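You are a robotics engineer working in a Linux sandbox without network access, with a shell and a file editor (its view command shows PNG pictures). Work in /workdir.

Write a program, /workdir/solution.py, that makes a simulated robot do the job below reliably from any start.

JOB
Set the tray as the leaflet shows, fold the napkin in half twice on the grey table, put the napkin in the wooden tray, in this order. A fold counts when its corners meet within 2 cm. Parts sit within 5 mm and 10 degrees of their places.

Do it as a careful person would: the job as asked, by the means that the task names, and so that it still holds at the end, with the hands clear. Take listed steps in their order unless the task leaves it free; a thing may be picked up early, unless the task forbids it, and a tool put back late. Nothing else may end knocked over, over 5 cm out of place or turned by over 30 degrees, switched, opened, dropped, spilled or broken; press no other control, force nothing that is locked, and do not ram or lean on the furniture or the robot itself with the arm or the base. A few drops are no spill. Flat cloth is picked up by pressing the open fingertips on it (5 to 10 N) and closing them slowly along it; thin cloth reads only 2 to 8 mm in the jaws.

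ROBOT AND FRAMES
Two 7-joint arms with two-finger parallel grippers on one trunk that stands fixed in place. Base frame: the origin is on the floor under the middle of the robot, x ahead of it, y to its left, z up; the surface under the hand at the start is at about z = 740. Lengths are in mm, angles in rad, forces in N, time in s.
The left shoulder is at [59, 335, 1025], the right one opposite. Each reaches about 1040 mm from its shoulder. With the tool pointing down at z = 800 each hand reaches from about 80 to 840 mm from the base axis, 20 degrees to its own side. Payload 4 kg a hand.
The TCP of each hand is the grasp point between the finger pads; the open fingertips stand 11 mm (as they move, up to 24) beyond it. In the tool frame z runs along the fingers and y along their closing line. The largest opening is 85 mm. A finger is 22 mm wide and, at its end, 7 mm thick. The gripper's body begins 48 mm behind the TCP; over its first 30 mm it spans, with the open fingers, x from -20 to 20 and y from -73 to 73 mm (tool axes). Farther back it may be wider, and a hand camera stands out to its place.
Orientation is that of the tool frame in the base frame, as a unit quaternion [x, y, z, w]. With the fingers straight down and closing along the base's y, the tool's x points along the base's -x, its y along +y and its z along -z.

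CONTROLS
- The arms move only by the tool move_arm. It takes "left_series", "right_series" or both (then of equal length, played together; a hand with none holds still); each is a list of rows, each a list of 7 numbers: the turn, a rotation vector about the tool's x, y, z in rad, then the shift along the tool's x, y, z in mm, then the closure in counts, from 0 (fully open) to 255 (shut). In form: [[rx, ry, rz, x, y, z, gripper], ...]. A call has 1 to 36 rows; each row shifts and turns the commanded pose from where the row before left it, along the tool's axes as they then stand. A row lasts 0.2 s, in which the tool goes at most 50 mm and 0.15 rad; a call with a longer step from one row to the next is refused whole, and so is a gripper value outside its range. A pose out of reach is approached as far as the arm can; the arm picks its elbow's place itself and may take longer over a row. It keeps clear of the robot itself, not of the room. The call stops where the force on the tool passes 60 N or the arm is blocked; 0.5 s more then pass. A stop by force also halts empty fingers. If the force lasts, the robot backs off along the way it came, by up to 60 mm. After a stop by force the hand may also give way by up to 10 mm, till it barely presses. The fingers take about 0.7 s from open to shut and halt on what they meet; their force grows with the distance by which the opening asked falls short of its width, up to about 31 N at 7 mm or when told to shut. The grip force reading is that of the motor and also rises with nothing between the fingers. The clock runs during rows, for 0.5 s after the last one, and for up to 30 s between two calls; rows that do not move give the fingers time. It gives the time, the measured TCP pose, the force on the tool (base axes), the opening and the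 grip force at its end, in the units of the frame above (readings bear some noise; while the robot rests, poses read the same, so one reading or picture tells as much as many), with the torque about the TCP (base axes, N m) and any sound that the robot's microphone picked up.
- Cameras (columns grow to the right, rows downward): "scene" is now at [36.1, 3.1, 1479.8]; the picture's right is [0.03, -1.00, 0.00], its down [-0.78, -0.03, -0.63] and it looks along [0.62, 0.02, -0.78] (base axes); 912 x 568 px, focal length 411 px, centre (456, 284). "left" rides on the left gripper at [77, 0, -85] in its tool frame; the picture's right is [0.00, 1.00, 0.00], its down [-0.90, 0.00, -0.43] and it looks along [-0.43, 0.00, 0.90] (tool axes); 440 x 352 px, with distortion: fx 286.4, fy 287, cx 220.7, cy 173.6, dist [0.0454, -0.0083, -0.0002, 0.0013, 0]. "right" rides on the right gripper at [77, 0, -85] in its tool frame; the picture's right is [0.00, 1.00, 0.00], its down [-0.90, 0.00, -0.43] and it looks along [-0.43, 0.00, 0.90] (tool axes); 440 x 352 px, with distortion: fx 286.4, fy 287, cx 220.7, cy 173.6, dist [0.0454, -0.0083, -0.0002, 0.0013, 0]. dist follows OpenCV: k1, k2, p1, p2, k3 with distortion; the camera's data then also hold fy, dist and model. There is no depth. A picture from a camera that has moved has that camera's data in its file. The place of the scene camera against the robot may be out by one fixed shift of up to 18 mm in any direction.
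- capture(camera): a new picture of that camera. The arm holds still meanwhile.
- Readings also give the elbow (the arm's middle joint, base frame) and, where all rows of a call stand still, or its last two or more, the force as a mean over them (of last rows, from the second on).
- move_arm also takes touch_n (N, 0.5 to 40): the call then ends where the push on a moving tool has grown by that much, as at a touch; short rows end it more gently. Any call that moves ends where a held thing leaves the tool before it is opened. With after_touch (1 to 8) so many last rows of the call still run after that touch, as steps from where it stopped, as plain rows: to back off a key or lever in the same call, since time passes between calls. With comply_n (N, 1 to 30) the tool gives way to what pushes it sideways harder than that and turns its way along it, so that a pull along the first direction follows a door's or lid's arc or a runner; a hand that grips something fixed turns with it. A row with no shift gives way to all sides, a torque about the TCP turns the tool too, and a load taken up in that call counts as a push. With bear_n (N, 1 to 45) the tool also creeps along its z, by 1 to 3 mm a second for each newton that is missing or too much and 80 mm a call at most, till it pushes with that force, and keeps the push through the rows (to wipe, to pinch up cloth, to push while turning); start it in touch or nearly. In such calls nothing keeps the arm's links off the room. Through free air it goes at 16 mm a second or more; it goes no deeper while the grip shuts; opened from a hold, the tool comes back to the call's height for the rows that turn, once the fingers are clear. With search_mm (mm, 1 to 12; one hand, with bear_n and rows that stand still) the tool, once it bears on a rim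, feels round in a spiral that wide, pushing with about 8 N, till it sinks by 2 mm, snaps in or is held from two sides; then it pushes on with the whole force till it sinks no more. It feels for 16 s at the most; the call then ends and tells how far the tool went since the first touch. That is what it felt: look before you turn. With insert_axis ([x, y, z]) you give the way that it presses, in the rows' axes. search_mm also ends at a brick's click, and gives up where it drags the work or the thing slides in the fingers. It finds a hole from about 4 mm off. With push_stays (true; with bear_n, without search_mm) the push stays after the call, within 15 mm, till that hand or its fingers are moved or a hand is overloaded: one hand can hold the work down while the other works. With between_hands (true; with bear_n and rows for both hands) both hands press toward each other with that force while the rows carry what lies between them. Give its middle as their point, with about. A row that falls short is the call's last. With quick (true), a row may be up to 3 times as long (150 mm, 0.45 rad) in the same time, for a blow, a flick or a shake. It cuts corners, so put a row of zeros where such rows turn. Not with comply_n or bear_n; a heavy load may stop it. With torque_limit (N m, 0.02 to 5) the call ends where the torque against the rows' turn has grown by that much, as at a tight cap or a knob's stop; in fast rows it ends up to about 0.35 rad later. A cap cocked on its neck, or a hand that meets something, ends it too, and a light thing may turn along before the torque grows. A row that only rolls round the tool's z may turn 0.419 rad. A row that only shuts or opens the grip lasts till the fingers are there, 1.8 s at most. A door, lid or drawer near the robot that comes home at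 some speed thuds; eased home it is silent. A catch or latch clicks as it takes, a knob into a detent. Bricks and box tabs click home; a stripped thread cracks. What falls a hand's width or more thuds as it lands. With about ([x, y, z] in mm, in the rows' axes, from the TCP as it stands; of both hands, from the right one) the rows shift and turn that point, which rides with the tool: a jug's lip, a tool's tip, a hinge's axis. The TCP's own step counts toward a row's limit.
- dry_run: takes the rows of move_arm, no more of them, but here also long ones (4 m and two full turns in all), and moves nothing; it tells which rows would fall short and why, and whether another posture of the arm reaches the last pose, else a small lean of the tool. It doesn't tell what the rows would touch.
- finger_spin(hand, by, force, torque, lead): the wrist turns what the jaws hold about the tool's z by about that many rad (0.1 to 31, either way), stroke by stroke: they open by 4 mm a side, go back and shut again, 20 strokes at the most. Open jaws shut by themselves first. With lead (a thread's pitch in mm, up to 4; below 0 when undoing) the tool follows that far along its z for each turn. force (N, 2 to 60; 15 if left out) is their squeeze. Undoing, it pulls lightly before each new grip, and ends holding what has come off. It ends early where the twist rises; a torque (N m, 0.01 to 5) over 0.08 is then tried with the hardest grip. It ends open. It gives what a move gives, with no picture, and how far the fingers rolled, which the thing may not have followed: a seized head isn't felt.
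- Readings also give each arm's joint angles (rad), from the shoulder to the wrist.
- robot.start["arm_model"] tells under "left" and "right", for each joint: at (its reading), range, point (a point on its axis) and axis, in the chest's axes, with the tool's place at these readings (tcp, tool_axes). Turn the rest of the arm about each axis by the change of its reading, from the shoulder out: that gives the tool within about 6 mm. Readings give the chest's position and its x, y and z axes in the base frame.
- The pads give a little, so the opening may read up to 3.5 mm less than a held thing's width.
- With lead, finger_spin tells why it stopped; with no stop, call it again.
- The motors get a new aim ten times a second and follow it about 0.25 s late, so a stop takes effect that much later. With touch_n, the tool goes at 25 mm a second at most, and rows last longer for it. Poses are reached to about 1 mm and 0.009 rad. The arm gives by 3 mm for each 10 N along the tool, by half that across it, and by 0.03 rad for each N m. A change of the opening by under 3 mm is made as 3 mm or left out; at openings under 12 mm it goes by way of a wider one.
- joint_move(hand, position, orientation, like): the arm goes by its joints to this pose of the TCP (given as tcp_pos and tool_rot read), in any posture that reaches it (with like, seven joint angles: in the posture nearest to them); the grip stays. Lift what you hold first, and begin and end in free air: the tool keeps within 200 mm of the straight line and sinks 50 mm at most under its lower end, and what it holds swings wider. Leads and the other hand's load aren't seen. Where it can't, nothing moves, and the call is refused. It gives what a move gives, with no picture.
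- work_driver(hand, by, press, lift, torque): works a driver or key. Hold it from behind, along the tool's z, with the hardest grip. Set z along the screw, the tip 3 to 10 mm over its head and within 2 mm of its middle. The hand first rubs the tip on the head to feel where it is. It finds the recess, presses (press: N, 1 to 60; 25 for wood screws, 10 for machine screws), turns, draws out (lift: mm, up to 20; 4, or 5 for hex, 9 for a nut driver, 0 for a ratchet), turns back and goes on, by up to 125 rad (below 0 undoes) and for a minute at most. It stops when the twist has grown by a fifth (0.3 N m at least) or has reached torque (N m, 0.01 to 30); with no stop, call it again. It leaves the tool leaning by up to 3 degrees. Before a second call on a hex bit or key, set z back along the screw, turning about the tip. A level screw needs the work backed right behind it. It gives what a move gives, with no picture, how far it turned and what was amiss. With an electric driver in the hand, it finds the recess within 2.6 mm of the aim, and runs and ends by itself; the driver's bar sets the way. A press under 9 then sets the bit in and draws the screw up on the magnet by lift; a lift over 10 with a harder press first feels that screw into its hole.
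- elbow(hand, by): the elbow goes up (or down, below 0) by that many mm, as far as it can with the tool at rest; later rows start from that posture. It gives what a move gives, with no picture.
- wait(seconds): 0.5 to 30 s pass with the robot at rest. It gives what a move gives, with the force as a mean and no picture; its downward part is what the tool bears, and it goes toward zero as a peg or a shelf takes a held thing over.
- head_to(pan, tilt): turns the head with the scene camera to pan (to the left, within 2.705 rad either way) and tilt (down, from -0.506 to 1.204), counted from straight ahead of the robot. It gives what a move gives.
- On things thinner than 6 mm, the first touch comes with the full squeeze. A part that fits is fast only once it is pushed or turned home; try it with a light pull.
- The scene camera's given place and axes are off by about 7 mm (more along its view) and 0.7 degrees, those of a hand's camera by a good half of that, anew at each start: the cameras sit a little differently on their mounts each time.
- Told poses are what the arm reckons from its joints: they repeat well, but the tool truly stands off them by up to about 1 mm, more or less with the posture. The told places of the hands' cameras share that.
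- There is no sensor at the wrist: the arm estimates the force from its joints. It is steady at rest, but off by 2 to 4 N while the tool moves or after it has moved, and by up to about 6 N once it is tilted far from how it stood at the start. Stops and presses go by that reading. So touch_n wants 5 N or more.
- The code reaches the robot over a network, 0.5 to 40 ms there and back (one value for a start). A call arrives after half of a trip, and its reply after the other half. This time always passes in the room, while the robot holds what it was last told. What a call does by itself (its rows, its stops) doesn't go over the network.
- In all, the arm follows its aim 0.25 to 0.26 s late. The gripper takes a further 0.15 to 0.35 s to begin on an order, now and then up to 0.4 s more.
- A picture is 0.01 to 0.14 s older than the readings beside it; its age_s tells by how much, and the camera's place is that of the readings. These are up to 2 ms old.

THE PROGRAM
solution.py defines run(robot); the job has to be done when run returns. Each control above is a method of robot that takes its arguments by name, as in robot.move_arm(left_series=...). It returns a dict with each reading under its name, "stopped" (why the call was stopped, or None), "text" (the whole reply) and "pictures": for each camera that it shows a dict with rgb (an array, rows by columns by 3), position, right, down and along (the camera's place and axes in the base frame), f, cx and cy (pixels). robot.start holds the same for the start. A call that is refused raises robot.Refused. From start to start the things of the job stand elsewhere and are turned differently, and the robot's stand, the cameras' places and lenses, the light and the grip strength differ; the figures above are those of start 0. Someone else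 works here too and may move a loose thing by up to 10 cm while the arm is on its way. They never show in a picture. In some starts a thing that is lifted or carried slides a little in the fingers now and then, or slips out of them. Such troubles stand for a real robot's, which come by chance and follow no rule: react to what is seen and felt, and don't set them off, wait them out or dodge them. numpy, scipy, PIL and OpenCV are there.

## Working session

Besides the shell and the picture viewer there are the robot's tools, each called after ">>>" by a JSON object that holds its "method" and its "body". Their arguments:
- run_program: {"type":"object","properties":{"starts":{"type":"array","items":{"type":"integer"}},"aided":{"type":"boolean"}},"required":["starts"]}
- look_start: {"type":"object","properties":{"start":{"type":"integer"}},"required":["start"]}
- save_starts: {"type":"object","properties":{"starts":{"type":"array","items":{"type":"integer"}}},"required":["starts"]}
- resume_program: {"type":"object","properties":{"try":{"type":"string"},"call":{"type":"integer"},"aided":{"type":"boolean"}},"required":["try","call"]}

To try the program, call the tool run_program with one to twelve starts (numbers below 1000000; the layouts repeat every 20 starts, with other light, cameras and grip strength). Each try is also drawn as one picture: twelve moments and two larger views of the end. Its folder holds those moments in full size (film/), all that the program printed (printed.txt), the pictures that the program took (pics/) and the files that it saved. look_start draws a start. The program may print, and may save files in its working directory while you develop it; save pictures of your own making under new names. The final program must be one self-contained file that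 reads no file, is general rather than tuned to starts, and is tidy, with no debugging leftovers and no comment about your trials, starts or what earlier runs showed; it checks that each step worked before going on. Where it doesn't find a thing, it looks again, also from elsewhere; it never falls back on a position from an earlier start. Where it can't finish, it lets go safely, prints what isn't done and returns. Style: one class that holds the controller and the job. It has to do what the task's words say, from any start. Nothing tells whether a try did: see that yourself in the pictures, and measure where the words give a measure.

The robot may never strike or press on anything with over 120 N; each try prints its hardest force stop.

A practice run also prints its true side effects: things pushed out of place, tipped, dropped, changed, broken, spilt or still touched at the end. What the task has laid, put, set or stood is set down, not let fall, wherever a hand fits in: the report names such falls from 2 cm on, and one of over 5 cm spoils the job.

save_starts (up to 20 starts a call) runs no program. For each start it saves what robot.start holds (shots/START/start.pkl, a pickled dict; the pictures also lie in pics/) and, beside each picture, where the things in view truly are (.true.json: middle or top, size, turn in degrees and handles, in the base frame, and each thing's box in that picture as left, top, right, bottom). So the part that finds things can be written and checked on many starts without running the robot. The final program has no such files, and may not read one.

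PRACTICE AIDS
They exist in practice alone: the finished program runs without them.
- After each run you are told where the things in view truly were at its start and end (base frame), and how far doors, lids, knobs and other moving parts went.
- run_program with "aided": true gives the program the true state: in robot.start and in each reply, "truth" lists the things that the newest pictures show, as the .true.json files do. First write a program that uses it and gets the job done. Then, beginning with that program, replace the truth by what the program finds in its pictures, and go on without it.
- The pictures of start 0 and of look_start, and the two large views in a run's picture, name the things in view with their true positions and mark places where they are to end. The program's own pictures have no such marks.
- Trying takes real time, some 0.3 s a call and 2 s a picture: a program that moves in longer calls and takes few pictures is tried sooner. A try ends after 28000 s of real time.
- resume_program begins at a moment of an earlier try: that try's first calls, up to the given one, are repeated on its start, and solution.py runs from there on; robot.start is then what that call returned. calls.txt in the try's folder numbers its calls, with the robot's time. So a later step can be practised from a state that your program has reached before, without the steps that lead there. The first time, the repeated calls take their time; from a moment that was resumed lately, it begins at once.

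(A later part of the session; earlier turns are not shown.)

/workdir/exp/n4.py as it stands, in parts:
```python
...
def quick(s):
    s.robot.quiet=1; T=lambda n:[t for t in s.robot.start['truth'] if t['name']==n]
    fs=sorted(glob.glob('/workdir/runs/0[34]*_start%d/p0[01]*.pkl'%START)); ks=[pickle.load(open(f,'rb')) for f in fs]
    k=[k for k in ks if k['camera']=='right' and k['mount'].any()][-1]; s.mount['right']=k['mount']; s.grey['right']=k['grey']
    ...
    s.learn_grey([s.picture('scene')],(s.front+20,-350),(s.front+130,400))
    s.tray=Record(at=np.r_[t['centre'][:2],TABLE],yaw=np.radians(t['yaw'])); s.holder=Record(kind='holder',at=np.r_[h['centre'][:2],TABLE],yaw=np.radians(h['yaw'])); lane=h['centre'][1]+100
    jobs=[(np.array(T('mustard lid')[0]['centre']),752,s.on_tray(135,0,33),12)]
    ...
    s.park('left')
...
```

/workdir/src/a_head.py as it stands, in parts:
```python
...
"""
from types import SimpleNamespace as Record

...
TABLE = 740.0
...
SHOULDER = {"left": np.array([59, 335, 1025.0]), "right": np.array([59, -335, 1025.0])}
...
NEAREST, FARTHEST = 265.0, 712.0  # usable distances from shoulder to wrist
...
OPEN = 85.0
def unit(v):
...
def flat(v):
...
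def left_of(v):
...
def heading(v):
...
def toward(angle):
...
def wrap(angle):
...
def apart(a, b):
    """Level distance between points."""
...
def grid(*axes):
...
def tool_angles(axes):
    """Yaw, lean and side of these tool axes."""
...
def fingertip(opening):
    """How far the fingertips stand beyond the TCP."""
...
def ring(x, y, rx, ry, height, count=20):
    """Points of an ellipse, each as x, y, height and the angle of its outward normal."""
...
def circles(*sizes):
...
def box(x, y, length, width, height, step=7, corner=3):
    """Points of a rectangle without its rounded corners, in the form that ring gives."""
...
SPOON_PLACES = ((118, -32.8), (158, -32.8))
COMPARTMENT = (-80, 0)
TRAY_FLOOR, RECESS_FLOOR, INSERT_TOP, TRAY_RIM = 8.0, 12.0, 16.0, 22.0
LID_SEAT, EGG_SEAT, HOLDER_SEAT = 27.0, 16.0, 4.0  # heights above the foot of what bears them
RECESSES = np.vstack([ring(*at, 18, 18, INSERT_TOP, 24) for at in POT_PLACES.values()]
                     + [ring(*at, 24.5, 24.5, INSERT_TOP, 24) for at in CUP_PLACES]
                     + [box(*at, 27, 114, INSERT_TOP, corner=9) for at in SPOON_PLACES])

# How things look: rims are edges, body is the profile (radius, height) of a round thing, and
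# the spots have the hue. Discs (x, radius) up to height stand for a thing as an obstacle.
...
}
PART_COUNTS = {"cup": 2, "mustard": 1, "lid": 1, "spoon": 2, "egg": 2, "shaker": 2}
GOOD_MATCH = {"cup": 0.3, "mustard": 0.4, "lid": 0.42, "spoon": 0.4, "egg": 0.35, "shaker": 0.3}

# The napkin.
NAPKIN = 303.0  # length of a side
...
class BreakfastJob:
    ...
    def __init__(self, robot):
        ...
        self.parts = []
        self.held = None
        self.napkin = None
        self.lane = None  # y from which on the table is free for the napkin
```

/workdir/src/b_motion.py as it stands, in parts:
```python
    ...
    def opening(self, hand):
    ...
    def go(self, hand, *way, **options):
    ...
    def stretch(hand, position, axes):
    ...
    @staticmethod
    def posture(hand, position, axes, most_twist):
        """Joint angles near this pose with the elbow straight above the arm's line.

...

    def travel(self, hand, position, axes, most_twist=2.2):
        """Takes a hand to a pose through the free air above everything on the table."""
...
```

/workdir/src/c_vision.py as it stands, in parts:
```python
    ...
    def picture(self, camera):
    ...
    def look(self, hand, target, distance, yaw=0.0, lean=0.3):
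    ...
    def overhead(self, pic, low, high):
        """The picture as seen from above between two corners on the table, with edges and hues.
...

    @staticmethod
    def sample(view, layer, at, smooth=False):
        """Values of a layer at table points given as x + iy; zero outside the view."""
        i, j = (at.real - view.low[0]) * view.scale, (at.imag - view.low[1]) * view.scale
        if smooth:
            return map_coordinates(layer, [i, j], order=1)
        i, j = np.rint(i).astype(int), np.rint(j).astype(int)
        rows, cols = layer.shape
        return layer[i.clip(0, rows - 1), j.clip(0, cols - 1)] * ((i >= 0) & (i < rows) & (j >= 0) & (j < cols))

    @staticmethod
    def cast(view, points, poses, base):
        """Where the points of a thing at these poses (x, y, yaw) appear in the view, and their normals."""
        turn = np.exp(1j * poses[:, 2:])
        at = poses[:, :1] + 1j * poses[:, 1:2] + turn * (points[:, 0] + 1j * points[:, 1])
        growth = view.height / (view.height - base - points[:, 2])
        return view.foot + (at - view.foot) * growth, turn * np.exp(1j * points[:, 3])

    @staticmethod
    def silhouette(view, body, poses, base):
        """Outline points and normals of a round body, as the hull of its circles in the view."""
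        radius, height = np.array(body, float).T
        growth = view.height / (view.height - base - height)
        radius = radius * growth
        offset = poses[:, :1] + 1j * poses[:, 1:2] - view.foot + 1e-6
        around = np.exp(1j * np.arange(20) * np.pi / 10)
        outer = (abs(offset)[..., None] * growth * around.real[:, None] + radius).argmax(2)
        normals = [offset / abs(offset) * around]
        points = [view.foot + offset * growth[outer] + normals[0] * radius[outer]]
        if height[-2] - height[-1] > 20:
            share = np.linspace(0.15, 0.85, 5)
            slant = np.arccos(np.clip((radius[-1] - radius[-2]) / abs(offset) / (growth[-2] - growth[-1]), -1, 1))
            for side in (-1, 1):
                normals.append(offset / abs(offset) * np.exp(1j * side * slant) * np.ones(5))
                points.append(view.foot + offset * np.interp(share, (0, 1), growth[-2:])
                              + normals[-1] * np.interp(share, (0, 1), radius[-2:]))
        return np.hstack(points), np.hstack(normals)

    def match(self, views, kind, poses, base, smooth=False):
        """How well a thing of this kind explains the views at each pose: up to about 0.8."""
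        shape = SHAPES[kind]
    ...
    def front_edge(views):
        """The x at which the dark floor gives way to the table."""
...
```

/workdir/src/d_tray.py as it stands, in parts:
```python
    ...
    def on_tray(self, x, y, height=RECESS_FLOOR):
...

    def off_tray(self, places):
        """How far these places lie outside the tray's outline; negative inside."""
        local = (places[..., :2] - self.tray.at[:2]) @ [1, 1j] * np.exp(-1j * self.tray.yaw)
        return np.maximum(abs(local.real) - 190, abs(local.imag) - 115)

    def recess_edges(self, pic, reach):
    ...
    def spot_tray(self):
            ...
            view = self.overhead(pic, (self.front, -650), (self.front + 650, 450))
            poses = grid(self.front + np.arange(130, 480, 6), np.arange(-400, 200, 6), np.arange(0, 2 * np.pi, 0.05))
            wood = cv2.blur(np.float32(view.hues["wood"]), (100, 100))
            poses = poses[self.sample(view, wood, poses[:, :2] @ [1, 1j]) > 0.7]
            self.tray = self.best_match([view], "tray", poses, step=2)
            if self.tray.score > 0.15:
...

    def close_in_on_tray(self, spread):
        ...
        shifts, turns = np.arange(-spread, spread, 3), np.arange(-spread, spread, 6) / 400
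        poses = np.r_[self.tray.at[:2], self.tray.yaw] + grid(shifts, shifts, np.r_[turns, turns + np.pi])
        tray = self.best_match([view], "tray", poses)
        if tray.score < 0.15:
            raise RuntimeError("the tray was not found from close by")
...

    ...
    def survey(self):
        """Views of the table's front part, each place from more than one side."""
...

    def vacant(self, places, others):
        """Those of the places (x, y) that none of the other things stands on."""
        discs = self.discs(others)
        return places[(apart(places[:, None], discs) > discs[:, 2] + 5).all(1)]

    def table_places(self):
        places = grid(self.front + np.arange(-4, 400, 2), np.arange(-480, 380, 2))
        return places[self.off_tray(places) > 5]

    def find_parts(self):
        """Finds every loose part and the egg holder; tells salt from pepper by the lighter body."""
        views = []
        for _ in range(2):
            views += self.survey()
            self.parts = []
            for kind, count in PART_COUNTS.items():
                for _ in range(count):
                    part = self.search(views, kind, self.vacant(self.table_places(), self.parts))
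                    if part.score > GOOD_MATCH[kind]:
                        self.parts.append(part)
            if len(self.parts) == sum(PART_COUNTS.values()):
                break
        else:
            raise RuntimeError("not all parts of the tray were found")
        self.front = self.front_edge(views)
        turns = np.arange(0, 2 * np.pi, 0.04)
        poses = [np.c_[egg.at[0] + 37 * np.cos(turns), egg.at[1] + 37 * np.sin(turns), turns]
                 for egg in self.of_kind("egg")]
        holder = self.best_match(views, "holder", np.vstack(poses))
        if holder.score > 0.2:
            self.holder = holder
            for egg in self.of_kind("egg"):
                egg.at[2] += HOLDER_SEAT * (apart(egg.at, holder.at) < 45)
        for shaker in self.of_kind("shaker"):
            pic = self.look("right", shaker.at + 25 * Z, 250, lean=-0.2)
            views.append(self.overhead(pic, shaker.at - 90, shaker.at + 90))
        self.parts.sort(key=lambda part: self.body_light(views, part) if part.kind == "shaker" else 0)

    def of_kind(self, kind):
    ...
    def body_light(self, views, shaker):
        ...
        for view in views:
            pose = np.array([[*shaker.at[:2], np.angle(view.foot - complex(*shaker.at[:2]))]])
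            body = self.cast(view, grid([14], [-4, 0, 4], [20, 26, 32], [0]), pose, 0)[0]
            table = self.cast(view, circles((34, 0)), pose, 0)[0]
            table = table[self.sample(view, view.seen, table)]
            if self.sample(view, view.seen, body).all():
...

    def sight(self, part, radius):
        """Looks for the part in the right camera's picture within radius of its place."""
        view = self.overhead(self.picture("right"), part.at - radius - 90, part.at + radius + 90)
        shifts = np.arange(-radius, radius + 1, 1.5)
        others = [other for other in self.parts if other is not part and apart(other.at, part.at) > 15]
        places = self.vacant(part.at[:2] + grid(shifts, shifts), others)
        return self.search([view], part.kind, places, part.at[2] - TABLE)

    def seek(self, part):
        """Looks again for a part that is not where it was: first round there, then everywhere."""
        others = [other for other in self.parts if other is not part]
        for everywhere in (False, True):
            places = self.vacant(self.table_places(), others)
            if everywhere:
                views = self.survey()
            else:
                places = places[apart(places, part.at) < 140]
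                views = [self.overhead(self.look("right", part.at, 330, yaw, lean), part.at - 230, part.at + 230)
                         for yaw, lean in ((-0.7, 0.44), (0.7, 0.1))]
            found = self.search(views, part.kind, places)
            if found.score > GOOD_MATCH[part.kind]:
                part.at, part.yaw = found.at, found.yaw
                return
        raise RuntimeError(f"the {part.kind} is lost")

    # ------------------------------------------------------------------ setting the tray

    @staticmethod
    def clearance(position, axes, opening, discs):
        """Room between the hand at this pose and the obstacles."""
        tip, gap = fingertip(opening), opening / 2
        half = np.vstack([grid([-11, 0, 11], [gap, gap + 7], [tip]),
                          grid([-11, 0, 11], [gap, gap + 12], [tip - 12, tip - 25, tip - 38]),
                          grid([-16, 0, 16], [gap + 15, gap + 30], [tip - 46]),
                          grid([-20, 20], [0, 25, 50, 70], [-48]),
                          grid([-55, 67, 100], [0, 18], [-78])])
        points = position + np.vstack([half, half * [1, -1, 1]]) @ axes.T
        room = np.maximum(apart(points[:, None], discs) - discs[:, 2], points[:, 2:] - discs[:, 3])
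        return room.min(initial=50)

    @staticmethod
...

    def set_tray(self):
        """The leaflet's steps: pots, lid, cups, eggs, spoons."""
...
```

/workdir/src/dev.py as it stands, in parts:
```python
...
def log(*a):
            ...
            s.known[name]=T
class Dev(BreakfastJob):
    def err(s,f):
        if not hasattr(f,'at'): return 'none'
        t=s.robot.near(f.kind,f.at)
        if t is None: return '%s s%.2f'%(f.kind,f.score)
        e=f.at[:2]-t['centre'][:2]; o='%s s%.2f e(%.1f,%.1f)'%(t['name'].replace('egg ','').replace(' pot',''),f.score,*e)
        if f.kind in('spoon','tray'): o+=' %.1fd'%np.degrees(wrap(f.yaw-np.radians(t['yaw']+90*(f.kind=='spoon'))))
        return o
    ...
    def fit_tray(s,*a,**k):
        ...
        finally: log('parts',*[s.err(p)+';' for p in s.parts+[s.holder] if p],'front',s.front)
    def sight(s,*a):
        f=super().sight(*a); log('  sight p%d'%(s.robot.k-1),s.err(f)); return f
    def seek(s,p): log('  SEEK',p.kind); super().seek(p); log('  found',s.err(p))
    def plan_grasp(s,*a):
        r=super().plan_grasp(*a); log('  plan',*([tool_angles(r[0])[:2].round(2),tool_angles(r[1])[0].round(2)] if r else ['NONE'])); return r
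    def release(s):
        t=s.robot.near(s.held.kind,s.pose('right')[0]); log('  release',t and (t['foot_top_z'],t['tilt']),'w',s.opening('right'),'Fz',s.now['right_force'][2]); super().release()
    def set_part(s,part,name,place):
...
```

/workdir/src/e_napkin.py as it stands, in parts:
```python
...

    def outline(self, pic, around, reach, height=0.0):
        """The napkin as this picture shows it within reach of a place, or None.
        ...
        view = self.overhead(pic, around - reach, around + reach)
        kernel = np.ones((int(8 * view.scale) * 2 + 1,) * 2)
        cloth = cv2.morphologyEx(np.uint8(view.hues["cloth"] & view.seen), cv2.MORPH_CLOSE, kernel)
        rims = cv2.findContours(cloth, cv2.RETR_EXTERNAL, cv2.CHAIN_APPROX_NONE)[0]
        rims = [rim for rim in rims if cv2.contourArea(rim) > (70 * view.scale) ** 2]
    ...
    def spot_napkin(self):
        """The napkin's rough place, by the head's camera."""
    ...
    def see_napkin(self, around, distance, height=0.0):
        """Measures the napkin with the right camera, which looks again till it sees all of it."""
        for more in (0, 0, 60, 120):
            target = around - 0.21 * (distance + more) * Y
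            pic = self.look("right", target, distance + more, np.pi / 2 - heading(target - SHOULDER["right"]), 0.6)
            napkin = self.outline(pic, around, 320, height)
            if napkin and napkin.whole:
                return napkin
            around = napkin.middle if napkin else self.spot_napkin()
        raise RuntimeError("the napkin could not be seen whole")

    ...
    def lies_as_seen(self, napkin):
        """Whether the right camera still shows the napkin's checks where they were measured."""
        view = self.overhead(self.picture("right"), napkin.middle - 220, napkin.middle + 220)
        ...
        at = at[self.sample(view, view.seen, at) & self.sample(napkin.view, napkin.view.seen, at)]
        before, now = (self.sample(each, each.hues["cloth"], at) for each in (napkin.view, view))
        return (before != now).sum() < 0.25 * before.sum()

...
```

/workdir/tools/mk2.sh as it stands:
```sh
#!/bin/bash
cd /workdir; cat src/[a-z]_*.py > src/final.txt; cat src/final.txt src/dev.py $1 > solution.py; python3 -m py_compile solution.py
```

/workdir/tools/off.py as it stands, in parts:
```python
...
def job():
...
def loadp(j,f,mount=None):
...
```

View /workdir/view/a.png

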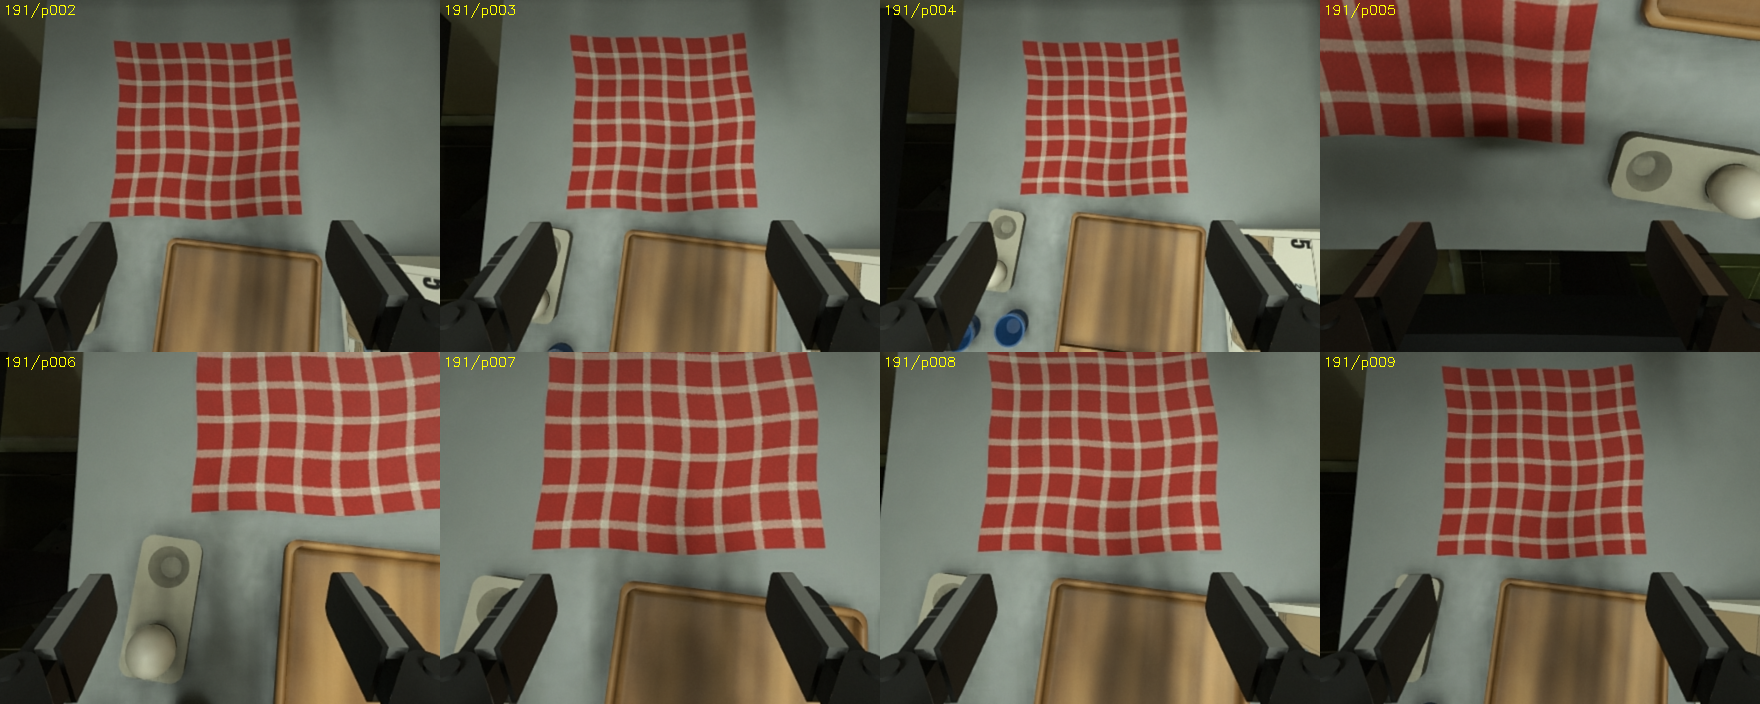

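```bash
cd /workdir; mkdir -p bak; cp -r src bak/src_048; python3 - <<'E'
p='src/c_vision.py'; s=open(p).read()
a=s.index("    @staticmethod\n    def cast("); b=s.index("    @staticmethod\n    def front_edge")
new='''    @staticmethod
    def on_table(view, level, z):
        """Where points at x + iy and height z appear in the view."""
        return view.foot + (level - view.foot) * view.height / (view.height + TABLE - z)

    def cast(self, view, points, poses):
        """Where the points of an upright thing at these poses appear in the view, and their normals."""
        x, y, z, yaw, _ = poses.T[..., None]
        turn = np.exp(1j * yaw)
        return (self.on_table(view, x + 1j * y + turn * (points[:, 0] + 1j * points[:, 1]), z + points[:, 2]),
                turn * np.exp(1j * points[:, 3]))

    def silhouette(self, view, shape, poses):
        """The corners of a round body's outline in the view, where planes through the eye touch it."""
        x, y, z, yaw, tilt = poses.T[..., None]
        radius, height = np.transpose(shape.body) - [[0], [shape.pivot]]
        level, z, lean = x + 1j * y, z + shape.pivot, np.sin(tilt) * np.exp(1j * yaw)
        normal = np.exp(1j * np.arange(20) * np.pi / 10)
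        slope = ((level - view.foot) / normal).real / (view.height + TABLE - z)
        along = (lean / normal).real + slope * np.cos(tilt)
        across = np.sqrt(1 + slope ** 2 - along ** 2 + 1e-9)
        outer = ((along / across)[..., None] * height + radius).argmax(2)
        out = radius[outer] / across
        up = height[outer] - out * along
        return self.on_table(view, level + up * lean + out * normal, z + up * np.cos(tilt) + out * slope)

    def match(self, views, kind, poses, smooth=False):
        """How well a thing of this kind explains the views at each pose: up to about 0.8."""
        shape = SHAPES[kind]
        edges, hue, weight = np.zeros((3, len(poses)))
        for view in views:
            some = self.sample(view, view.seen, self.cast(view, circles((0, shape.pivot))[:1], poses)[0][:, 0])
            at, normal = self.cast(view, shape.rims, poses[some])
            probe = (poses[some, 4:] == 0) / normal ** 2
            if shape.body:
                corners = self.silhouette(view, shape, poses[some])
                sides = np.roll(corners, -1, 1) - corners + 1e-6
                across = -10 * sides.conj() / sides * abs(sides) / abs(sides).sum(1, keepdims=True)
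                at = np.hstack([at, corners + 0.25 * sides, corners + 0.75 * sides])
                probe = np.hstack([probe, across, across])
                spots = (corners + corners.mean(1, keepdims=True)) / 2
            else:
                spots = self.cast(view, shape.spots, poses[some])[0]
            probe /= abs(probe).sum(1, keepdims=True)
            share = (self.sample(view, view.seen, at) * abs(probe)).sum(1)
            edges[some] += (self.sample(view, view.edge, at, smooth) * probe).real.sum(1)
            hue[some] += share * self.sample(view, view.hues[shape.hue], spots).mean(1)
            weight[some] += share
        return edges / (weight + 0.2) * np.minimum(2 * hue / (weight + 1e-6), 1)

    def best_match(self, views, kind, poses, steps):
        """The thing at the best of these poses (x, y, z, yaw, tilt), refined from such steps down."""
        if not len(poses):
            return Record(kind=kind, score=0.0)
        scores = [self.match(views, kind, poses[i:i + 20000]) for i in range(0, len(poses), 20000)]
        pose = poses[np.concatenate(scores).argmax()]
        near = grid(*[np.arange(-2, 3) * step if step else [0] for step in steps])
        for fine in (1.5, 0.75, 0.3, 0.12):
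            scores = self.match(views, kind, pose + fine * near, smooth=True)
            pose = pose + fine * near[scores.argmax()]
        return Record(kind=kind, at=pose[:3], yaw=pose[3], tilt=pose[4], score=scores.max())

    def search(self, views, kind, places, stances=None):
        """The best match for a part among these places, upright or else in these stances (yaw, tilt)."""
        shape = SHAPES[kind]
        if shape.hue != "grey":
            spread = np.ones((3, 3) if kind == "spoon" else (25, 25))
            level, z = places[:, :2] @ [1, 1j], places[:, 2] + shape.pivot
            places = places[sum(self.sample(view, cv2.dilate(np.uint8(view.hues[shape.hue] & view.seen), spread),
                                            self.on_table(view, level, z)) for view in views) > 0]
        if stances is None:
            stances = grid(np.arange(0, 2 * np.pi, 0.07) if kind == "spoon" else [0], [0])
        poses = np.c_[np.repeat(places, len(stances), 0), np.tile(stances, (len(places), 1))]
        return self.best_match(views, kind, poses, (1, 1, 0, 0.02 * (len(stances) > 1), 0))

'''
s=s[:a]+new+s[b:]
open(p,'w').write(s)

p='src/a_head.py'; s=open(p).read()
a=s.index("# How things look"); b=s.index("PART_COUNTS")
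new='''
@dataclass
class Shape:
    """How a kind of thing looks and how it is gripped; heights count from its foot."""
    hue: str
    rims: np.ndarray  # edges that show when it is upright
    height: float
    discs: list  # x and radius of the discs that stand for it as an obstacle
    body: list = None  # radius and height along the profile of a round thing
    spots: np.ndarray = None  # points of any other thing that have its hue
    width: float = 0.0  # between the fingers
    pivot: float = 13.0  # height of the grip, which a tilt is taken to be about
    offset: float = 0.0  # of the grip along its x


SHAPES = {
    "cup": Shape("blue", circles((20.4, 35.5), (11, 15)), 36, [(0, 24)], width=48, pivot=28,
                 body=[(23, 35.5), (21, 0)]),
    "mustard": Shape("red", circles((17.4, 33.5), (14.1, 33.5)), 34, [(0, 17.5)], width=35, pivot=25,
                     body=[(17.4, 33.5), (15, 0)]),
    "egg": Shape("grey", circles(), 56, [(0, 21.5)], width=43, pivot=30,
                 body=[(7, 54.5), (12.5, 50), (17, 44), (20, 36), (21.5, 26), (20.3, 17), (17, 10), (12, 4)]),
    "shaker": Shape("grey", circles((11.1, 56)), 57, [(0, 15)], width=30, pivot=36,
                    body=[(11.1, 56), (15.5, 50), (15.7, 44), (14.5, 0)]),
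    "lid": Shape("red", np.vstack([ring(0, 0, 17.3, 17.3, 8, 32), ring(0, 0, 7, 7, 21, 8)]), 28, [(0, 17.5)],
                 width=14, pivot=21, spots=circles((12, 10))),
    "spoon": Shape("yellow", np.vstack([ring(37, 0, 15.5, 11, 6), box(-20.5, 0, 64, 12, 14)]), 16,
                   [(-45, 8), (-30, 8), (-15, 8), (3, 8), (37, 14)], width=12, offset=-8,
                   spots=box(-20.5, 0, 54, 4, 16)),
    "holder": Shape("grey", box(0, 0, 132, 60, 18, corner=10), 18, [(x, 33) for x in (-42, -14, 14, 42)],
                    spots=box(0, 0, 120, 50, 18, 30)),
    "tray": Shape("wood", np.vstack([RECESSES[::3], box(0, 0, 380, 230, TRAY_RIM - 3, 20, 20)]), TRAY_RIM, [],
                  spots=box(0, 0, 320, 170, INSERT_TOP, 60, 20)),
}
'''
s=s[:a]+new+s[b:]
s=s.replace("from types import","from dataclasses import dataclass\nfrom types import")
open(p,'w').write(s)
E
cat tools/det.py | head -40; ls runs/046_start185/*.pkl | head -22 | tail -3; grep -E "^(spot|close|parts|light|  fit)" runs/046_start185/log.txt | head -6 | cut -c1-420
```

```text
import numpy as np, cv2, pickle, glob, time
from types import SimpleNamespace as NS
from scipy.spatial.transform import Rotation
from scipy.ndimage import map_coordinates
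TABLE=740.
def ring(x,y,rx,ry,h,n=20):
    a=np.arange(n)*2*np.pi/n
    return np.c_[x+rx*np.cos(a),y+ry*np.sin(a),np.full(n,h),np.arctan2(rx*np.sin(a),ry*np.cos(a))]
def box(x,y,l,w,h,step=7):
    rows=[]
    for s in(-1,1):
        rows+=[(x+t,y+s*w/2,h,s*np.pi/2) for t in np.linspace(3-l/2,l/2-3,max(2,round(l/step)))]
        rows+=[(x+s*l/2,y+t,h,(1-s)*np.pi/2) for t in np.linspace(3-w/2,w/2-3,max(2,round(w/step)))]
    return np.array(rows)
def circles(*c): return np.vstack([ring(0,0,r,r,h) for r,h in c]) if c else np.zeros((0,4))
SH={'cup':NS(rims=circles((24,36),(21,36)),body=[(24,36),(21,1)],hue='blue',spots=circles((18,36))),
 'mustard':NS(rims=circles((17.5,34),(14.5,34)),body=[(17.5,34),(15,0)],hue='red',spots=circles((12,34))),
 'lid':NS(rims=circles((17.5,8),(7,21)),body=[],hue='red',spots=circles((12,10))),
 'pot':NS(rims=circles((11.5,57)),body=[(11.5,57),(15.2,50),(15.2,44),(14.5,0)],hue='grey',spots=circles((7,57))),
 'egg':NS(rims=circles(),body=[(0,56),(7,54.5),(12.5,50),(17,44),(20,36),(21.5,26),(20.3,17),(17,10),(12,4)],hue='grey',spots=circles((12,40))),
 'spoon':NS(rims=np.vstack([ring(37,0,15.5,11,6),box(-20.5,0,64,12,14)]),body=[],hue='yellow',spots=box(-20.5,0,54,4,16)),
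}
def picture(raw,fix):
    A=np.array([raw['right'],raw['down'],raw['along']]).T
    return NS(rgb=raw['rgb'],position=np.array(raw['position'])+A@fix[:3],axes=A@Rotation.from_rotvec(fix[3:]).as_matrix(),f=np.array([raw['f'],raw.get('fy',raw['f'])]),c=np.array([raw['cx'],raw['cy']])-.5,dist=raw.get('dist',[0]*5),hand=raw['rgb'].shape[1]<500)
def project(pic,P):
    d=(P-pic.position)@pic.axes; z=np.maximum(d[...,2],1); x,y=d[...,0]/z,d[...,1]/z
    k1,k2,p1,p2,k3=pic.dist; r2=np.minimum(x*x+y*y,2); k=1+r2*(k1+r2*(k2+r2*k3))
    u=pic.f[0]*(x*k+2*p1*x*y+p2*(r2+2*x*x))+pic.c[0]; v=pic.f[1]*(y*k+p1*(r2+2*y*y)+2*p2*x*y)+pic.c[1]
    h,w=pic.rgb.shape[:2]; ok=(u>2)&(u<w-3)&(v>2)&(v<h-3)
    if pic.hand: ok&=(v<208)|((u>132)&(u<308))
    return u,v,ok
def overhead(pic,lo,hi,grey):
    s=pic.f[0]*pic.axes[2,2]/(TABLE+20-pic.position[2]); s=max(s,0.6)
    x,y=np.meshgrid(np.arange(lo[0],hi[0],1/s),np.arange(lo[1],hi[1],1/s),indexing='ij')
    u,v,ok=project(pic,np.stack([x,y,np.full_like(x,TABLE)],-1))
    img=cv2.remap(pic.rgb,u.astype(np.float32),v.astype(np.float32),cv2.INTER_LINEAR).astype(np.float32)/grey
    L=np.log(cv2.GaussianBlur(img,(0,0),SIG)+FLOOR)
    gx,gy=np.gradient(L,axis=(0,1)); a=(gx*gx-gy*gy).sum(2); b=(2*gx*gy).sum(2); m=(gx*gx+gy*gy).sum(2)
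    n=cv2.GaussianBlur(m,(0,0),NB)+EPS**2
runs/046_start185/p019.pkl
runs/046_start185/p020.pkl
runs/046_start185/p021.pkl
spot breakfast tray s0.63 e(11.8,-5.3) 0.4d front 355.5
close breakfast tray s0.77 e(2.1,-1.1) 0.4d
  fit n 810 breakfast tray s0.77 e(2.3,0.5) 0.8d [1.  0.7 0.2] [ 0.12 -0.45 -0.37]
light salt s0.58 e(0.3,0.8) -0.25
light pepper s0.55 e(2.4,0.7) -0.91
parts pepper s0.55 e(2.4,0.7); salt s0.58 e(0.3,0.8); cup s0.69 e(1.0,1.3); cup s0.66 e(1.5,1.1); mustard s0.56 e(1.3,0.2); mustard lid s0.75 e(0.7,1.2); spoon s0.76 e(1.8,0.0) -0.7d; spoon s0.75 e(2.0,2.3) 1.7d; boiled egg s0.84 e(0.2,0.5); boiled egg s0.64 e(0.1,1.3); pulp holder s0.69 e(1.2,1.6); front 350.0
```

```bash
cd /workdir; python3 - <<'E'
p='src/d_tray.py'; s=open(p).read()
def rep(a,b):
    global s
    assert s.count(a)==1,(s.count(a),a)
    s=s.replace(a,b)
rep('''            poses = grid(self.front + np.arange(130, 480, 6), np.arange(-400, 200, 6), np.arange(0, 2 * np.pi, 0.05))
''','''            poses = grid(self.front + np.arange(130, 480, 6), np.arange(-400, 200, 6), [TABLE],
                         np.arange(0, 2 * np.pi, 0.05), [0])
''')
rep('''self.best_match([view], "tray", poses, step=2)''','''self.best_match([view], "tray", poses, (2, 2, 0, 0.01, 0))''')
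rep('''        poses = np.r_[self.tray.at[:2], self.tray.yaw] + grid(shifts, shifts, np.r_[turns, turns + np.pi])
        tray = self.best_match([view], "tray", poses)
''','''        poses = np.r_[self.tray.at, self.tray.yaw, 0] + grid(shifts, shifts, [0], np.r_[turns, turns + np.pi], [0])
        tray = self.best_match([view], "tray", poses, (1, 1, 0, 0.005, 0))
''')
rep('''    def off_tray(self, places):
        """How far these places lie outside the tray's outline; negative inside."""
        local = (places[..., :2] - self.tray.at[:2]) @ [1, 1j] * np.exp(-1j * self.tray.yaw)
        return np.maximum(abs(local.real) - 190, abs(local.imag) - 115)
''','''    def in_tray_frame(self, places):
        return (places[..., :2] - self.tray.at[:2]) @ [1, 1j] * np.exp(-1j * self.tray.yaw)

    def off_tray(self, places):
        """How far these places lie outside the tray's outline; negative inside."""
        local = self.in_tray_frame(places)
        return np.maximum(abs(local.real) - 190, abs(local.imag) - 115)
''')
a=s.index("    def vacant("); b=s.index("        for shaker in self.of_kind")
s=s[:a]+'''    def vacant(self, places, others):
        """Those of the places that none of the other things stands on."""
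        discs = self.discs(others)
        return places[(apart(places[:, None], discs) > discs[:, 2] + 5).all(1)]

    def resting_places(self, xs, ys):
        """A grid of points on the table, or on the tray where that covers it."""
        places = grid(xs, ys, [TABLE])
        height = np.where(self.in_tray_frame(places).real < INSERT_EDGE, TRAY_FLOOR, INSERT_TOP - 2)
        return places + np.outer(height * (self.off_tray(places) < 0), Z)

    def find_parts(self):
        """Finds every loose part and the egg holder; tells salt from pepper by the lighter body."""
        views = []
        places = self.resting_places(self.front + np.arange(-4, 400, 2), np.arange(-480, 380, 2))
        places = places[self.off_tray(places) > 5]
        turns = np.arange(0, 2 * np.pi, 0.04)
        beside = np.c_[37 * np.cos(turns), 37 * np.sin(turns), 0 * turns, turns, 0 * turns]
        for _ in range(2):
            views += self.survey()
            self.parts = []
            for kind, count in PART_COUNTS.items():
                for _ in range(count):
                    part = self.search(views, kind, self.vacant(places, self.parts))
                    if part.score > GOOD_MATCH[kind]:
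                        self.parts.append(part)
            if len(self.parts) == sum(PART_COUNTS.values()):
                poses = np.vstack([np.r_[egg.at, 0, 0] + beside for egg in self.of_kind("egg")])
                self.holder = self.best_match(views, "holder", poses, (1, 1, 0, 0.015, 0))
                if self.holder.score > 0.2:
                    break
        else:
            raise RuntimeError("not all parts of the tray were found")
        self.front = self.front_edge(views) + 3
        for egg in self.of_kind("egg"):
            egg.at[2] += HOLDER_SEAT * (apart(egg.at, self.holder.at) < 45)
'''+s[b:]
rep('''            pose = np.array([[*shaker.at[:2], np.angle(view.foot - complex(*shaker.at[:2]))]])
            body = self.cast(view, grid([14], [-4, 0, 4], [20, 26, 32], [0]), pose, 0)[0]
            table = self.cast(view, circles((34, 0)), pose, 0)[0]
''','''            pose = np.array([[*shaker.at, np.angle(view.foot - complex(*shaker.at[:2])), 0]])
            body = self.cast(view, grid([14], [-4, 0, 4], [20, 26, 32], [0]), pose)[0]
            table = self.cast(view, circles((34, 0)), pose)[0]
''')
a=s.index("    def sight("); b=s.index("    def set_tray(")
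s=s[:a]+'''    def sight(self, part, radius):
        """Looks for the part in the right camera's picture within radius of its place."""
        view = self.overhead(self.picture("right"), part.at - radius - 90, part.at + radius + 90)
        shifts = np.arange(-radius, radius + 1, 1.5)
        others = [other for other in self.parts if other is not part and apart(other.at, part.at) > 15]
        places = self.vacant(part.at + grid(shifts, shifts, [0]), others)
        return self.search([view], part.kind, places, np.array([[part.yaw, part.tilt]]) if part.tilt else None)

    def search_fallen(self, views, kind, places):
        """The best match for a part that may stand on one of these places or lie on its side there."""
        shape, found = SHAPES[kind], [self.search(views, kind, places)]
        if shape.body:
            lying = grid(np.arange(0, 2 * np.pi, np.pi / 12), [np.pi / 2])
            found.append(self.search(views, kind, places - shape.sinking * Z, lying))
        return max(found, key=lambda each: each.score)

    def examine(self, part):
        """Measures the place and tilt of a round part from three sides. Tells whether it was seen."""
        pivot = part.at + SHAPES[part.kind].pivot * Z
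        views = [self.overhead(self.look("right", pivot, 230, yaw, -0.4), pivot - 150, pivot + 150)
                 for yaw in (-2.1, 0, 2.1)]
        if part.kind == "egg":
            shifts = np.arange(-9, 10, 3)
            poses = grid(shifts, shifts, shifts, np.arange(0, 2 * np.pi, np.pi / 8), np.arange(0.05, 1.8, 0.2))
            found = self.best_match(views, "egg", np.r_[part.at, 0, 0] + poses, (1, 1, 1, 0.15, 0.04))
            found.tilt *= found.tilt > LEAST_TILT
        else:
            shifts = np.arange(-24, 25, 2)
            found = self.search_fallen(views, part.kind, self.resting_places(pivot[0] + shifts, pivot[1] + shifts))
        return self.adopt(part, found)

    @staticmethod
    def adopt(part, found):
        """Takes the found pose for the part's if the match is good, and tells whether it is."""
        good = found.score > GOOD_MATCH[part.kind]
        if good:
            part.at, part.yaw, part.tilt = found.at, found.yaw, found.tilt
        return good

    def seek(self, part, goal):
        """Looks again for a part that is not where it was: first round there, then everywhere."""
        others = [other for other in self.parts if other is not part]
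        places = self.resting_places(self.front + np.arange(-4, 500, 3), np.arange(-600, 400, 3))
        places = np.vstack([self.vacant(places, others), goal])
        for everywhere in (False, True):
            if everywhere:
                views = self.survey()
                views.append(self.overhead(self.look("right", self.tray.at, 400), self.tray.at - 250, self.tray.at + 250))
            else:
                views = [self.overhead(self.look("right", part.at, 330, yaw, lean), part.at - 230, part.at + 230)
                         for yaw, lean in ((-0.7, 0.44), (0.7, 0.1), (2.2, 0.1))]
            found = self.search_fallen(views, part.kind, places[everywhere | (apart(places, part.at) < 150)])
            if self.adopt(part, found) and (not SHAPES[part.kind].body or self.examine(part)):
                return
        raise RuntimeError(f"the {part.kind} is lost")

    # ------------------------------------------------------------------ setting the tray

    @staticmethod
    def clearance(position, axes, opening, discs):
        """Room between the hand at this pose and the obstacles."""
        tip, gap = fingertip(opening), opening / 2
        half = np.vstack([grid([-11, 0, 11], [gap, gap + 7], [tip]),
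                          grid([-11, 0, 11], [gap, gap + 12], [tip - 12, tip - 25, tip - 38]),
                          grid([-16, 0, 16], [gap + 15, gap + 30], [tip - 46]),
                          grid([-20, 20], [0, 25, 50, 70], [-48]),
                          grid([-55, 67, 100], [0, 18], [-78]),
                          grid([-45, 45], [0, 30], [-105, -135])])
        points = position + np.vstack([half, half * [1, -1, 1]]) @ axes.T
        room = np.maximum(apart(points[:, None], discs) - discs[:, 2], points[:, 2:] - discs[:, 3])
        return room.min(initial=50)

    @staticmethod
    def pivot(part):
        return part.at + SHAPES[part.kind].pivot * Z

    def grasp_pose(self, part, axes):
        """The TCP's place for holding the part, with the fingertips 8 mm below its pivot."""
        shape = SHAPES[part.kind]
        point = self.pivot(part) + shape.offset * toward(part.yaw) + 7 * abs(axes[2, 0]) * Z
        return point - (fingertip(shape.width) - 8) * axes[:, 2]

    def plan_grasp(self, part, goal):
        """Tool axes for taking the part and for setting it down as the goal, with room round the fingers.

        Their leans about the closing line differ by the tilt that the part is to lose.
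        """
        others = [other for other in self.parts if other is not part]
        around = self.discs(others + [self.holder] * (part.kind != "egg"))
        rim = self.on_tray(*box(0, 0, 364, 214, TRAY_RIM, 14, 0).T[:3])
        around = np.vstack([around, np.c_[rim[:, :2], np.full(len(rim), 9), rim[:, 2]]])
        width, righting = SHAPES[part.kind].width, part.tilt - goal.tilt

        def cost(at, axes, position, opening):
            twist = abs(wrap(tool_angles(axes)[0] - heading(at - SHOULDER["right"])))
            if twist > 2.85 or not all(NEAREST < self.stretch("right", position + rise * Z, axes) < FARTHEST
                                       for rise in (0, 110)):
                return np.inf
            room = self.clearance(position, axes, opening, around[apart(around, at) > 12])
            if righting > 0.6 and (room < 2 or abs(self.posture("right", position, axes)[5]) > 1.9):
                return np.inf
            return twist + 0.5 * max(0, 10 - room) + 3 * max(0, 3 - room)

        any_yaw, plans = np.arange(0, 2 * np.pi, 0.15), []
        choices = [(any_yaw, any_yaw, 0)]
        if part.kind == "spoon" or part.tilt:
            choices = [([part.yaw + turn], any_yaw if righting else [goal.yaw + turn], righting * np.cos(turn))
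                       for turn in (0, np.pi)]
        least, most = -0.31 - righting / 4, 0.51 + righting / 3
        for takes, sets, change in choices:
            for lean in np.arange(max(least, least - change) + 0.01, min(most, most - change), 0.05):
                taking, take = min(((cost(part.at, axes, self.grasp_pose(part, axes), width + 18), axes)
                                    for axes in (tool(yaw, lean) for yaw in takes)), key=itemgetter(0))
                hold = (self.grasp_pose(part, take) - self.pivot(part)) @ take
                putting, put = min(((cost(goal.at, axes, self.pivot(goal) + axes @ hold, width + 8), axes)
                                    for axes in (tool(yaw, lean + change) for yaw in sets)), key=itemgetter(0))
                plans.append((taking + putting + 4 * abs(lean) + 6 * abs(lean + change), take, put))
        total, take, put = min(plans, key=itemgetter(0), default=(np.inf, None, None))
        return (take, put) if total < np.inf else None

    def holds(self, part):
        return abs(self.opening("right") - SHAPES[part.kind].width + 1.5) < 5

    def aim_at(self, part, place):
        """Brings the open hand over the part and makes sure of its pose. Gives the grasp's plan."""
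        for _ in range(5):
            plan = self.plan_grasp(part, place())
            if plan is None:
                return None
            self.travel("right", self.grasp_pose(part, plan[0]) + 105 * Z, plan[0])
            at, yaw = part.at, part.yaw
            if not self.adopt(part, self.sight(part, 20)):
                self.seek(part, place().at)
                continue
            turned = wrap(part.yaw - yaw) * (part.kind == "spoon")
            if apart(part.at, at) < 8 and abs(turned) < 0.15:
                return Rotation.from_rotvec(turned * Z).as_matrix() @ plan[0], plan[1]
        raise RuntimeError(f"the {part.kind} could not be seen clearly")

    def take(self, part, axes):
        """Takes the part up. Gives the TCP's place from its pivot in tool axes, or None after a miss."""
        width = SHAPES[part.kind].width
        position = self.grasp_pose(part, axes)
        self.go("right", (position + 45 * Z, axes, width + 18), (None, None, None, 2))
        if not self.go("right", (position, axes), step=5, touch_n=8):
            self.go("right", (None, None, width + 4), (None, None, 0))
            if self.holds(part):
                hold = (self.pose("right")[0] - self.pivot(part)) @ axes * [1, 0, 1]
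                self.go("right", (position + 15 * Z,), (position + 95 * Z,), step=15)
                return hold
        self.release(width + 18)
        return None

    def put(self, part, place, axes, hold):
        """Carries the held part to the pose that place() gives and sets it down. Tells whether it got there.

        Where the part comes to bear too high, it may be on a rim: the hand then feels for the
        recess a little to each side.
        """
        def seat():
            turned = Rotation.from_rotvec((place().yaw - planned.yaw) * Z).as_matrix() @ axes
            return self.pivot(place()) + turned @ hold, turned

        planned = place()
        if self.holds(part) and part.tilt - planned.tilt > 0.6:
            self.go("right", (self.pose("right")[0] + 80 * Z,))
            self.travel("right", seat()[0] + 150 * Z, axes)
        elif self.holds(part) and not self.go("right", (seat()[0] + 95 * Z, axes), step=35):
            self.fit_tray([self.picture("right")])
        if self.holds(part):
            position, axes_there = seat()
            self.go("right", (position + 95 * Z, axes_there), (position + 25 * Z,), (None, None, None, 2))
            ahead = unit(flat(axes_there[:, 0]))
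            for shift in (0 * ahead, -ahead, ahead, left_of(ahead), -left_of(ahead), 0 * ahead):
                if not self.holds(part):
                    break
                aim = position + 2.5 * shift
                self.go("right", (aim + 12 * Z, axes_there), (None, None, None, 2))
                self.go("right", (aim - 0.5 * Z, axes_there, None, 7), touch_n=6)
                if self.pose("right")[0][2] < position[2] + 2.5:
                    break
        arrived, goal = self.holds(part), place()
        part.at = goal.at if arrived else flat(self.pose("right")[0]) + TABLE * Z
        part.yaw, part.tilt = goal.yaw, goal.tilt
        self.release(SHAPES[part.kind].width + 8)
        return arrived

    def release(self, opening):
        """Opens the right hand that far and draws it straight up."""
        position = self.pose("right")[0]
        self.go("right", (None, None, opening), (None, None, None, 2))
        self.go("right", (position + 20 * Z, None, None, 3), (position + 105 * Z,), (None, None, OPEN))

    def sits(self, part, goal):
        """Whether the pictures show the part upright at the goal."""
        if part.kind == "egg":
            return self.examine(part) and apart(part.at, goal.at) < 6 and not part.tilt
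        return (self.adopt(part, self.sight(part, 12)) and apart(part.at, goal.at) < 4
                and (part.kind != "spoon" or abs(wrap(part.yaw - goal.yaw)) < 0.12))

    def set_part(self, part, name, spot):
        """Brings the part to the point and yaw that spot() gives, and checks that it sits there.

        What one grasp cannot bring there is first laid in the compartment and turned: a spoon
        toward its place, a fallen part with its top toward the robot.
        """
        def place():
            at, yaw = spot()
            return Record(kind=part.kind, at=at, yaw=yaw, tilt=0.0)

        def stopover():
            at = self.on_tray(*COMPARTMENT, TRAY_FLOOR - SHAPES[part.kind].sinking * np.sin(part.tilt) ** 2)
            yaw = heading(SHOULDER["right"] - at) if part.tilt else spot()[1]
            goal = Record(kind=part.kind, at=at, yaw=part.yaw + np.clip(wrap(yaw - part.yaw), -2, 2), tilt=part.tilt)
            return lambda: goal

        for _ in range(8):
            goal, plan = place, self.aim_at(part, place)
            if plan is None:
                goal = stopover()
                plan = self.aim_at(part, goal)
            if plan is None:
                raise RuntimeError(f"the {name} is out of reach")
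            hold = self.take(part, plan[0])
            if hold is None:
                continue
            if not self.put(part, goal, plan[1], hold) or part.tilt:
                self.seek(part, place().at)
            elif goal is place and self.sits(part, place()):
                return
        raise RuntimeError(f"the {name} could not be set in its place")

'''+s[b:]
s=s.replace("pivot = part.at + SHAPES[part.kind].pivot * Z\n        views","pivot = self.pivot(part)\n        views")
open(p,'w').write(s)

p='src/a_head.py'; s=open(p).read()
rep("from types import","from operator import itemgetter\nfrom types import")
rep("COMPARTMENT = (-80, 0)\n","COMPARTMENT, INSERT_EDGE = (-80, 0), 21\n")
rep('''    offset: float = 0.0  # of the grip along its x
''','''    offset: float = 0.0  # of the grip along its x

    @property
    def sinking(self):
        """How much lower the pivot is when the thing lies on its side."""
        return self.pivot - self.width / 2
''')
rep('''"egg": 0.35, "shaker": 0.3}
''','''"egg": 0.35, "shaker": 0.3}
LEAST_TILT = 0.11  # an egg that leans less counts as upright
''')
rep("        self.held = None\n","")
open(p,'w').write(s)

p='src/b_motion.py'; s=open(p).read()
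rep("def posture(hand, position, axes, most_twist):","def posture(hand, position, axes, most_twist=np.pi):")
open(p,'w').write(s)

p='src/e_napkin.py'; s=open(p).read()
rep('''    def outline(self, pic, around, reach, height=0.0):''','''    @staticmethod
    def cloth_in(view):
        """Where the view shows the napkin, with its light stripes filled in."""
        kernel = np.ones((int(8 * view.scale) * 2 + 1,) * 2)
        return cv2.morphologyEx(np.uint8(view.hues["cloth"] & view.seen), cv2.MORPH_CLOSE, kernel)

    def outline(self, pic, around, reach, height=0.0):''')
rep('''        kernel = np.ones((int(8 * view.scale) * 2 + 1,) * 2)
        cloth = cv2.morphologyEx(np.uint8(view.hues["cloth"] & view.seen), cv2.MORPH_CLOSE, kernel)
        rims = cv2.findContours(cloth,''','''        rims = cv2.findContours(self.cloth_in(view),''')
rep('''        for more in (0, 0, 60, 120):
            target = around - 0.21 * (distance + more) * Y
            pic = self.look("right", target, distance + more, np.pi / 2 - heading(target - SHOULDER["right"]), 0.6)
            napkin = self.outline(pic, around, 320, height)
            if napkin and napkin.whole:
                return napkin
            around = napkin.middle if napkin else self.spot_napkin()
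''','''        for more in (0, 50, 50, 50, 0):
            target = around - 0.24 * distance * Y
            pic = self.look("right", target, distance, np.pi / 2 - heading(target - SHOULDER["right"]), 0.6)
            napkin = self.outline(pic, around, 320, height)
            if napkin and napkin.whole:
                return napkin
            around = napkin.middle if napkin else self.spot_napkin()
            distance = max(distance + more, 1.6 * napkin.widths.max() if napkin else 470)
''')
rep("still shows the napkin's checks where they were measured","still shows the napkin where it was measured")
rep('''self.sample(each, each.hues["cloth"], at) for each in (napkin.view, view))
        return (before != now).sum() < 0.25 * before.sum()''','''self.sample(each, self.cloth_in(each), at) for each in (napkin.view, view))
        return (before != now).sum() < 0.17 * before.sum()''')
open(p,'w').write(s)

p='src/dev.py'; s=open(p).read()
rep("class Dev(BreakfastJob):\n","class Dev(BreakfastJob):\n    held=None\n")
rep('''        if f.kind in('spoon','tray')''','''        if t['tilt']>4 or f.tilt: o+=' T%d/%d y%d z%.1f'%(np.degrees(f.tilt),t['tilt'],np.degrees(wrap(f.yaw)),f.at[2]+SHAPES[f.kind].pivot+(SHAPES[f.kind].height/2-SHAPES[f.kind].pivot)*np.cos(f.tilt)-t['centre'][2])
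        if f.kind in('spoon','tray')''')
rep("e=f.at[:2]-t['centre'][:2];","e=(f.at+(SHAPES[f.kind].height/2-SHAPES[f.kind].pivot)*np.sin(f.tilt)*toward(f.yaw))[:2]-t['centre'][:2];")
rep("    def seek(s,p): log('  SEEK',p.kind); super().seek(p); log('  found',s.err(p))\n","""    def seek(s,p,g): log('  SEEK',p.kind); super().seek(p,g)
    def search_fallen(s,*a): f=super().search_fallen(*a); log('  fallen p%d'%(s.robot.k-1),s.err(f)); return f
    def best_match(s,v,kind,poses,steps):
        f=super().best_match(v,kind,poses,steps)
        if steps[4]: log('  egg p%d'%(s.robot.k-1),s.err(f))
        return f
    def take(s,part,axes):
        s.part=part; h=super().take(part,axes)
        if h is None: log('  MISS w',s.opening('right'))
        else: s.held=part
        return h
""")
rep("tool_angles(r[1])[0].round(2)]","tool_angles(r[1])[:2].round(2)]")
rep('''    def release(s):
        t=s.robot.near(s.held.kind,s.pose('right')[0]); log('  release',t and (t['foot_top_z'],t['tilt']),'w',s.opening('right'),'Fz',s.now['right_force'][2]); super().release()''','''    def release(s,w):
        t=s.robot.near(s.part.kind,s.pose('right')[0]); log('  release',t and (t['foot_top_z'],t['tilt']),'w',s.opening('right'),'Fz',s.now['right_force'][2]); s.held=None; super().release(w)''')
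rep("yaw=np.radians(t['yaw']))" ,"yaw=np.radians(t['yaw']))") if 0 else 0
open(p,'w').write(s)
E
tools/mk2.sh; cat > tools/vcheck.py <<'E'
exec(open('/workdir/tools/off.py').read()); import time,re
from multiprocessing import Pool
def one(d):
    j=job(); fs=sorted(glob.glob(d+'/p*.pkl')); P=[loadp(j,f) for f in fs[:18]]
    L=open(d+'/log.txt').read(); j.front=float(re.search(r'front ([\d.]+)',L).group(1))
    T={}
    for p,tr in P:
        for t in tr: T[(t['name'],round(t['centre'][0]/9),round(t['centre'][1]/9))]=t
    T=list(T.values()); t=[t for t in T if t['name']=='breakfast tray'][0]; j.tray=Record(at=np.r_[t['centre'][:2],TABLE],yaw=np.radians(t['yaw']))
    pics=[p for p,_ in P]; it=iter(pics[8:]); j.look=lambda *a,**k:next(it); t0=time.time()
    try: j.find_parts()
    except Exception as e: return d,repr(e),[(p.kind,round(p.score,2)) for p in j.parts]
    o=''
    for p in j.parts+[j.holder]:
        t=min([t for t in T if KN.get(t['name'])==p.kind],key=lambda t:apart(t['centre'],p.at)); o+=' %s%d/%.1f'%(t['name'].split()[0 if p.kind=='shaker' else -1][:2],p.score*100,apart(t['centre'],p.at))
    return d[-12:],o,round(time.time()-t0)
with Pool(2) as p:
    for r in p.imap(one,sorted(sum([glob.glob('/workdir/runs/'+a) for a in sys.argv[1:]],[]))): print(*r)
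E
OMP_NUM_THREADS=1 timeout 550 python3 tools/vcheck.py '046_*' '033_*'
```

```text
multiprocessing.pool.RemoteTraceback: 
"""
Traceback (most recent call last):
  File "/workdir/tools/vcheck.py", line 8, in one
    for t in tr: T[(t['name'],round(t['centre'][0]/9),round(t['centre'][1]/9))]=t
                                    ~^^^^^^^^^^
KeyError: 'centre'
"""

The above exception was the direct cause of the following exception:

Traceback (most recent call last):
  File "/workdir/tools/vcheck.py", line 18, in <module>
    for r in p.imap(one,sorted(sum([glob.glob('/workdir/runs/'+a) for a in sys.argv[1:]],[]))): print(*r)
             ~~~~~~^^^^^^^^^^^^^^^^^^^^^^^^^^^^^^^^^^^^^^^^^^^^^^^^^^^^^^^^^^^^^^^^^^^^^^^^^^^
KeyError: 'centre'
```

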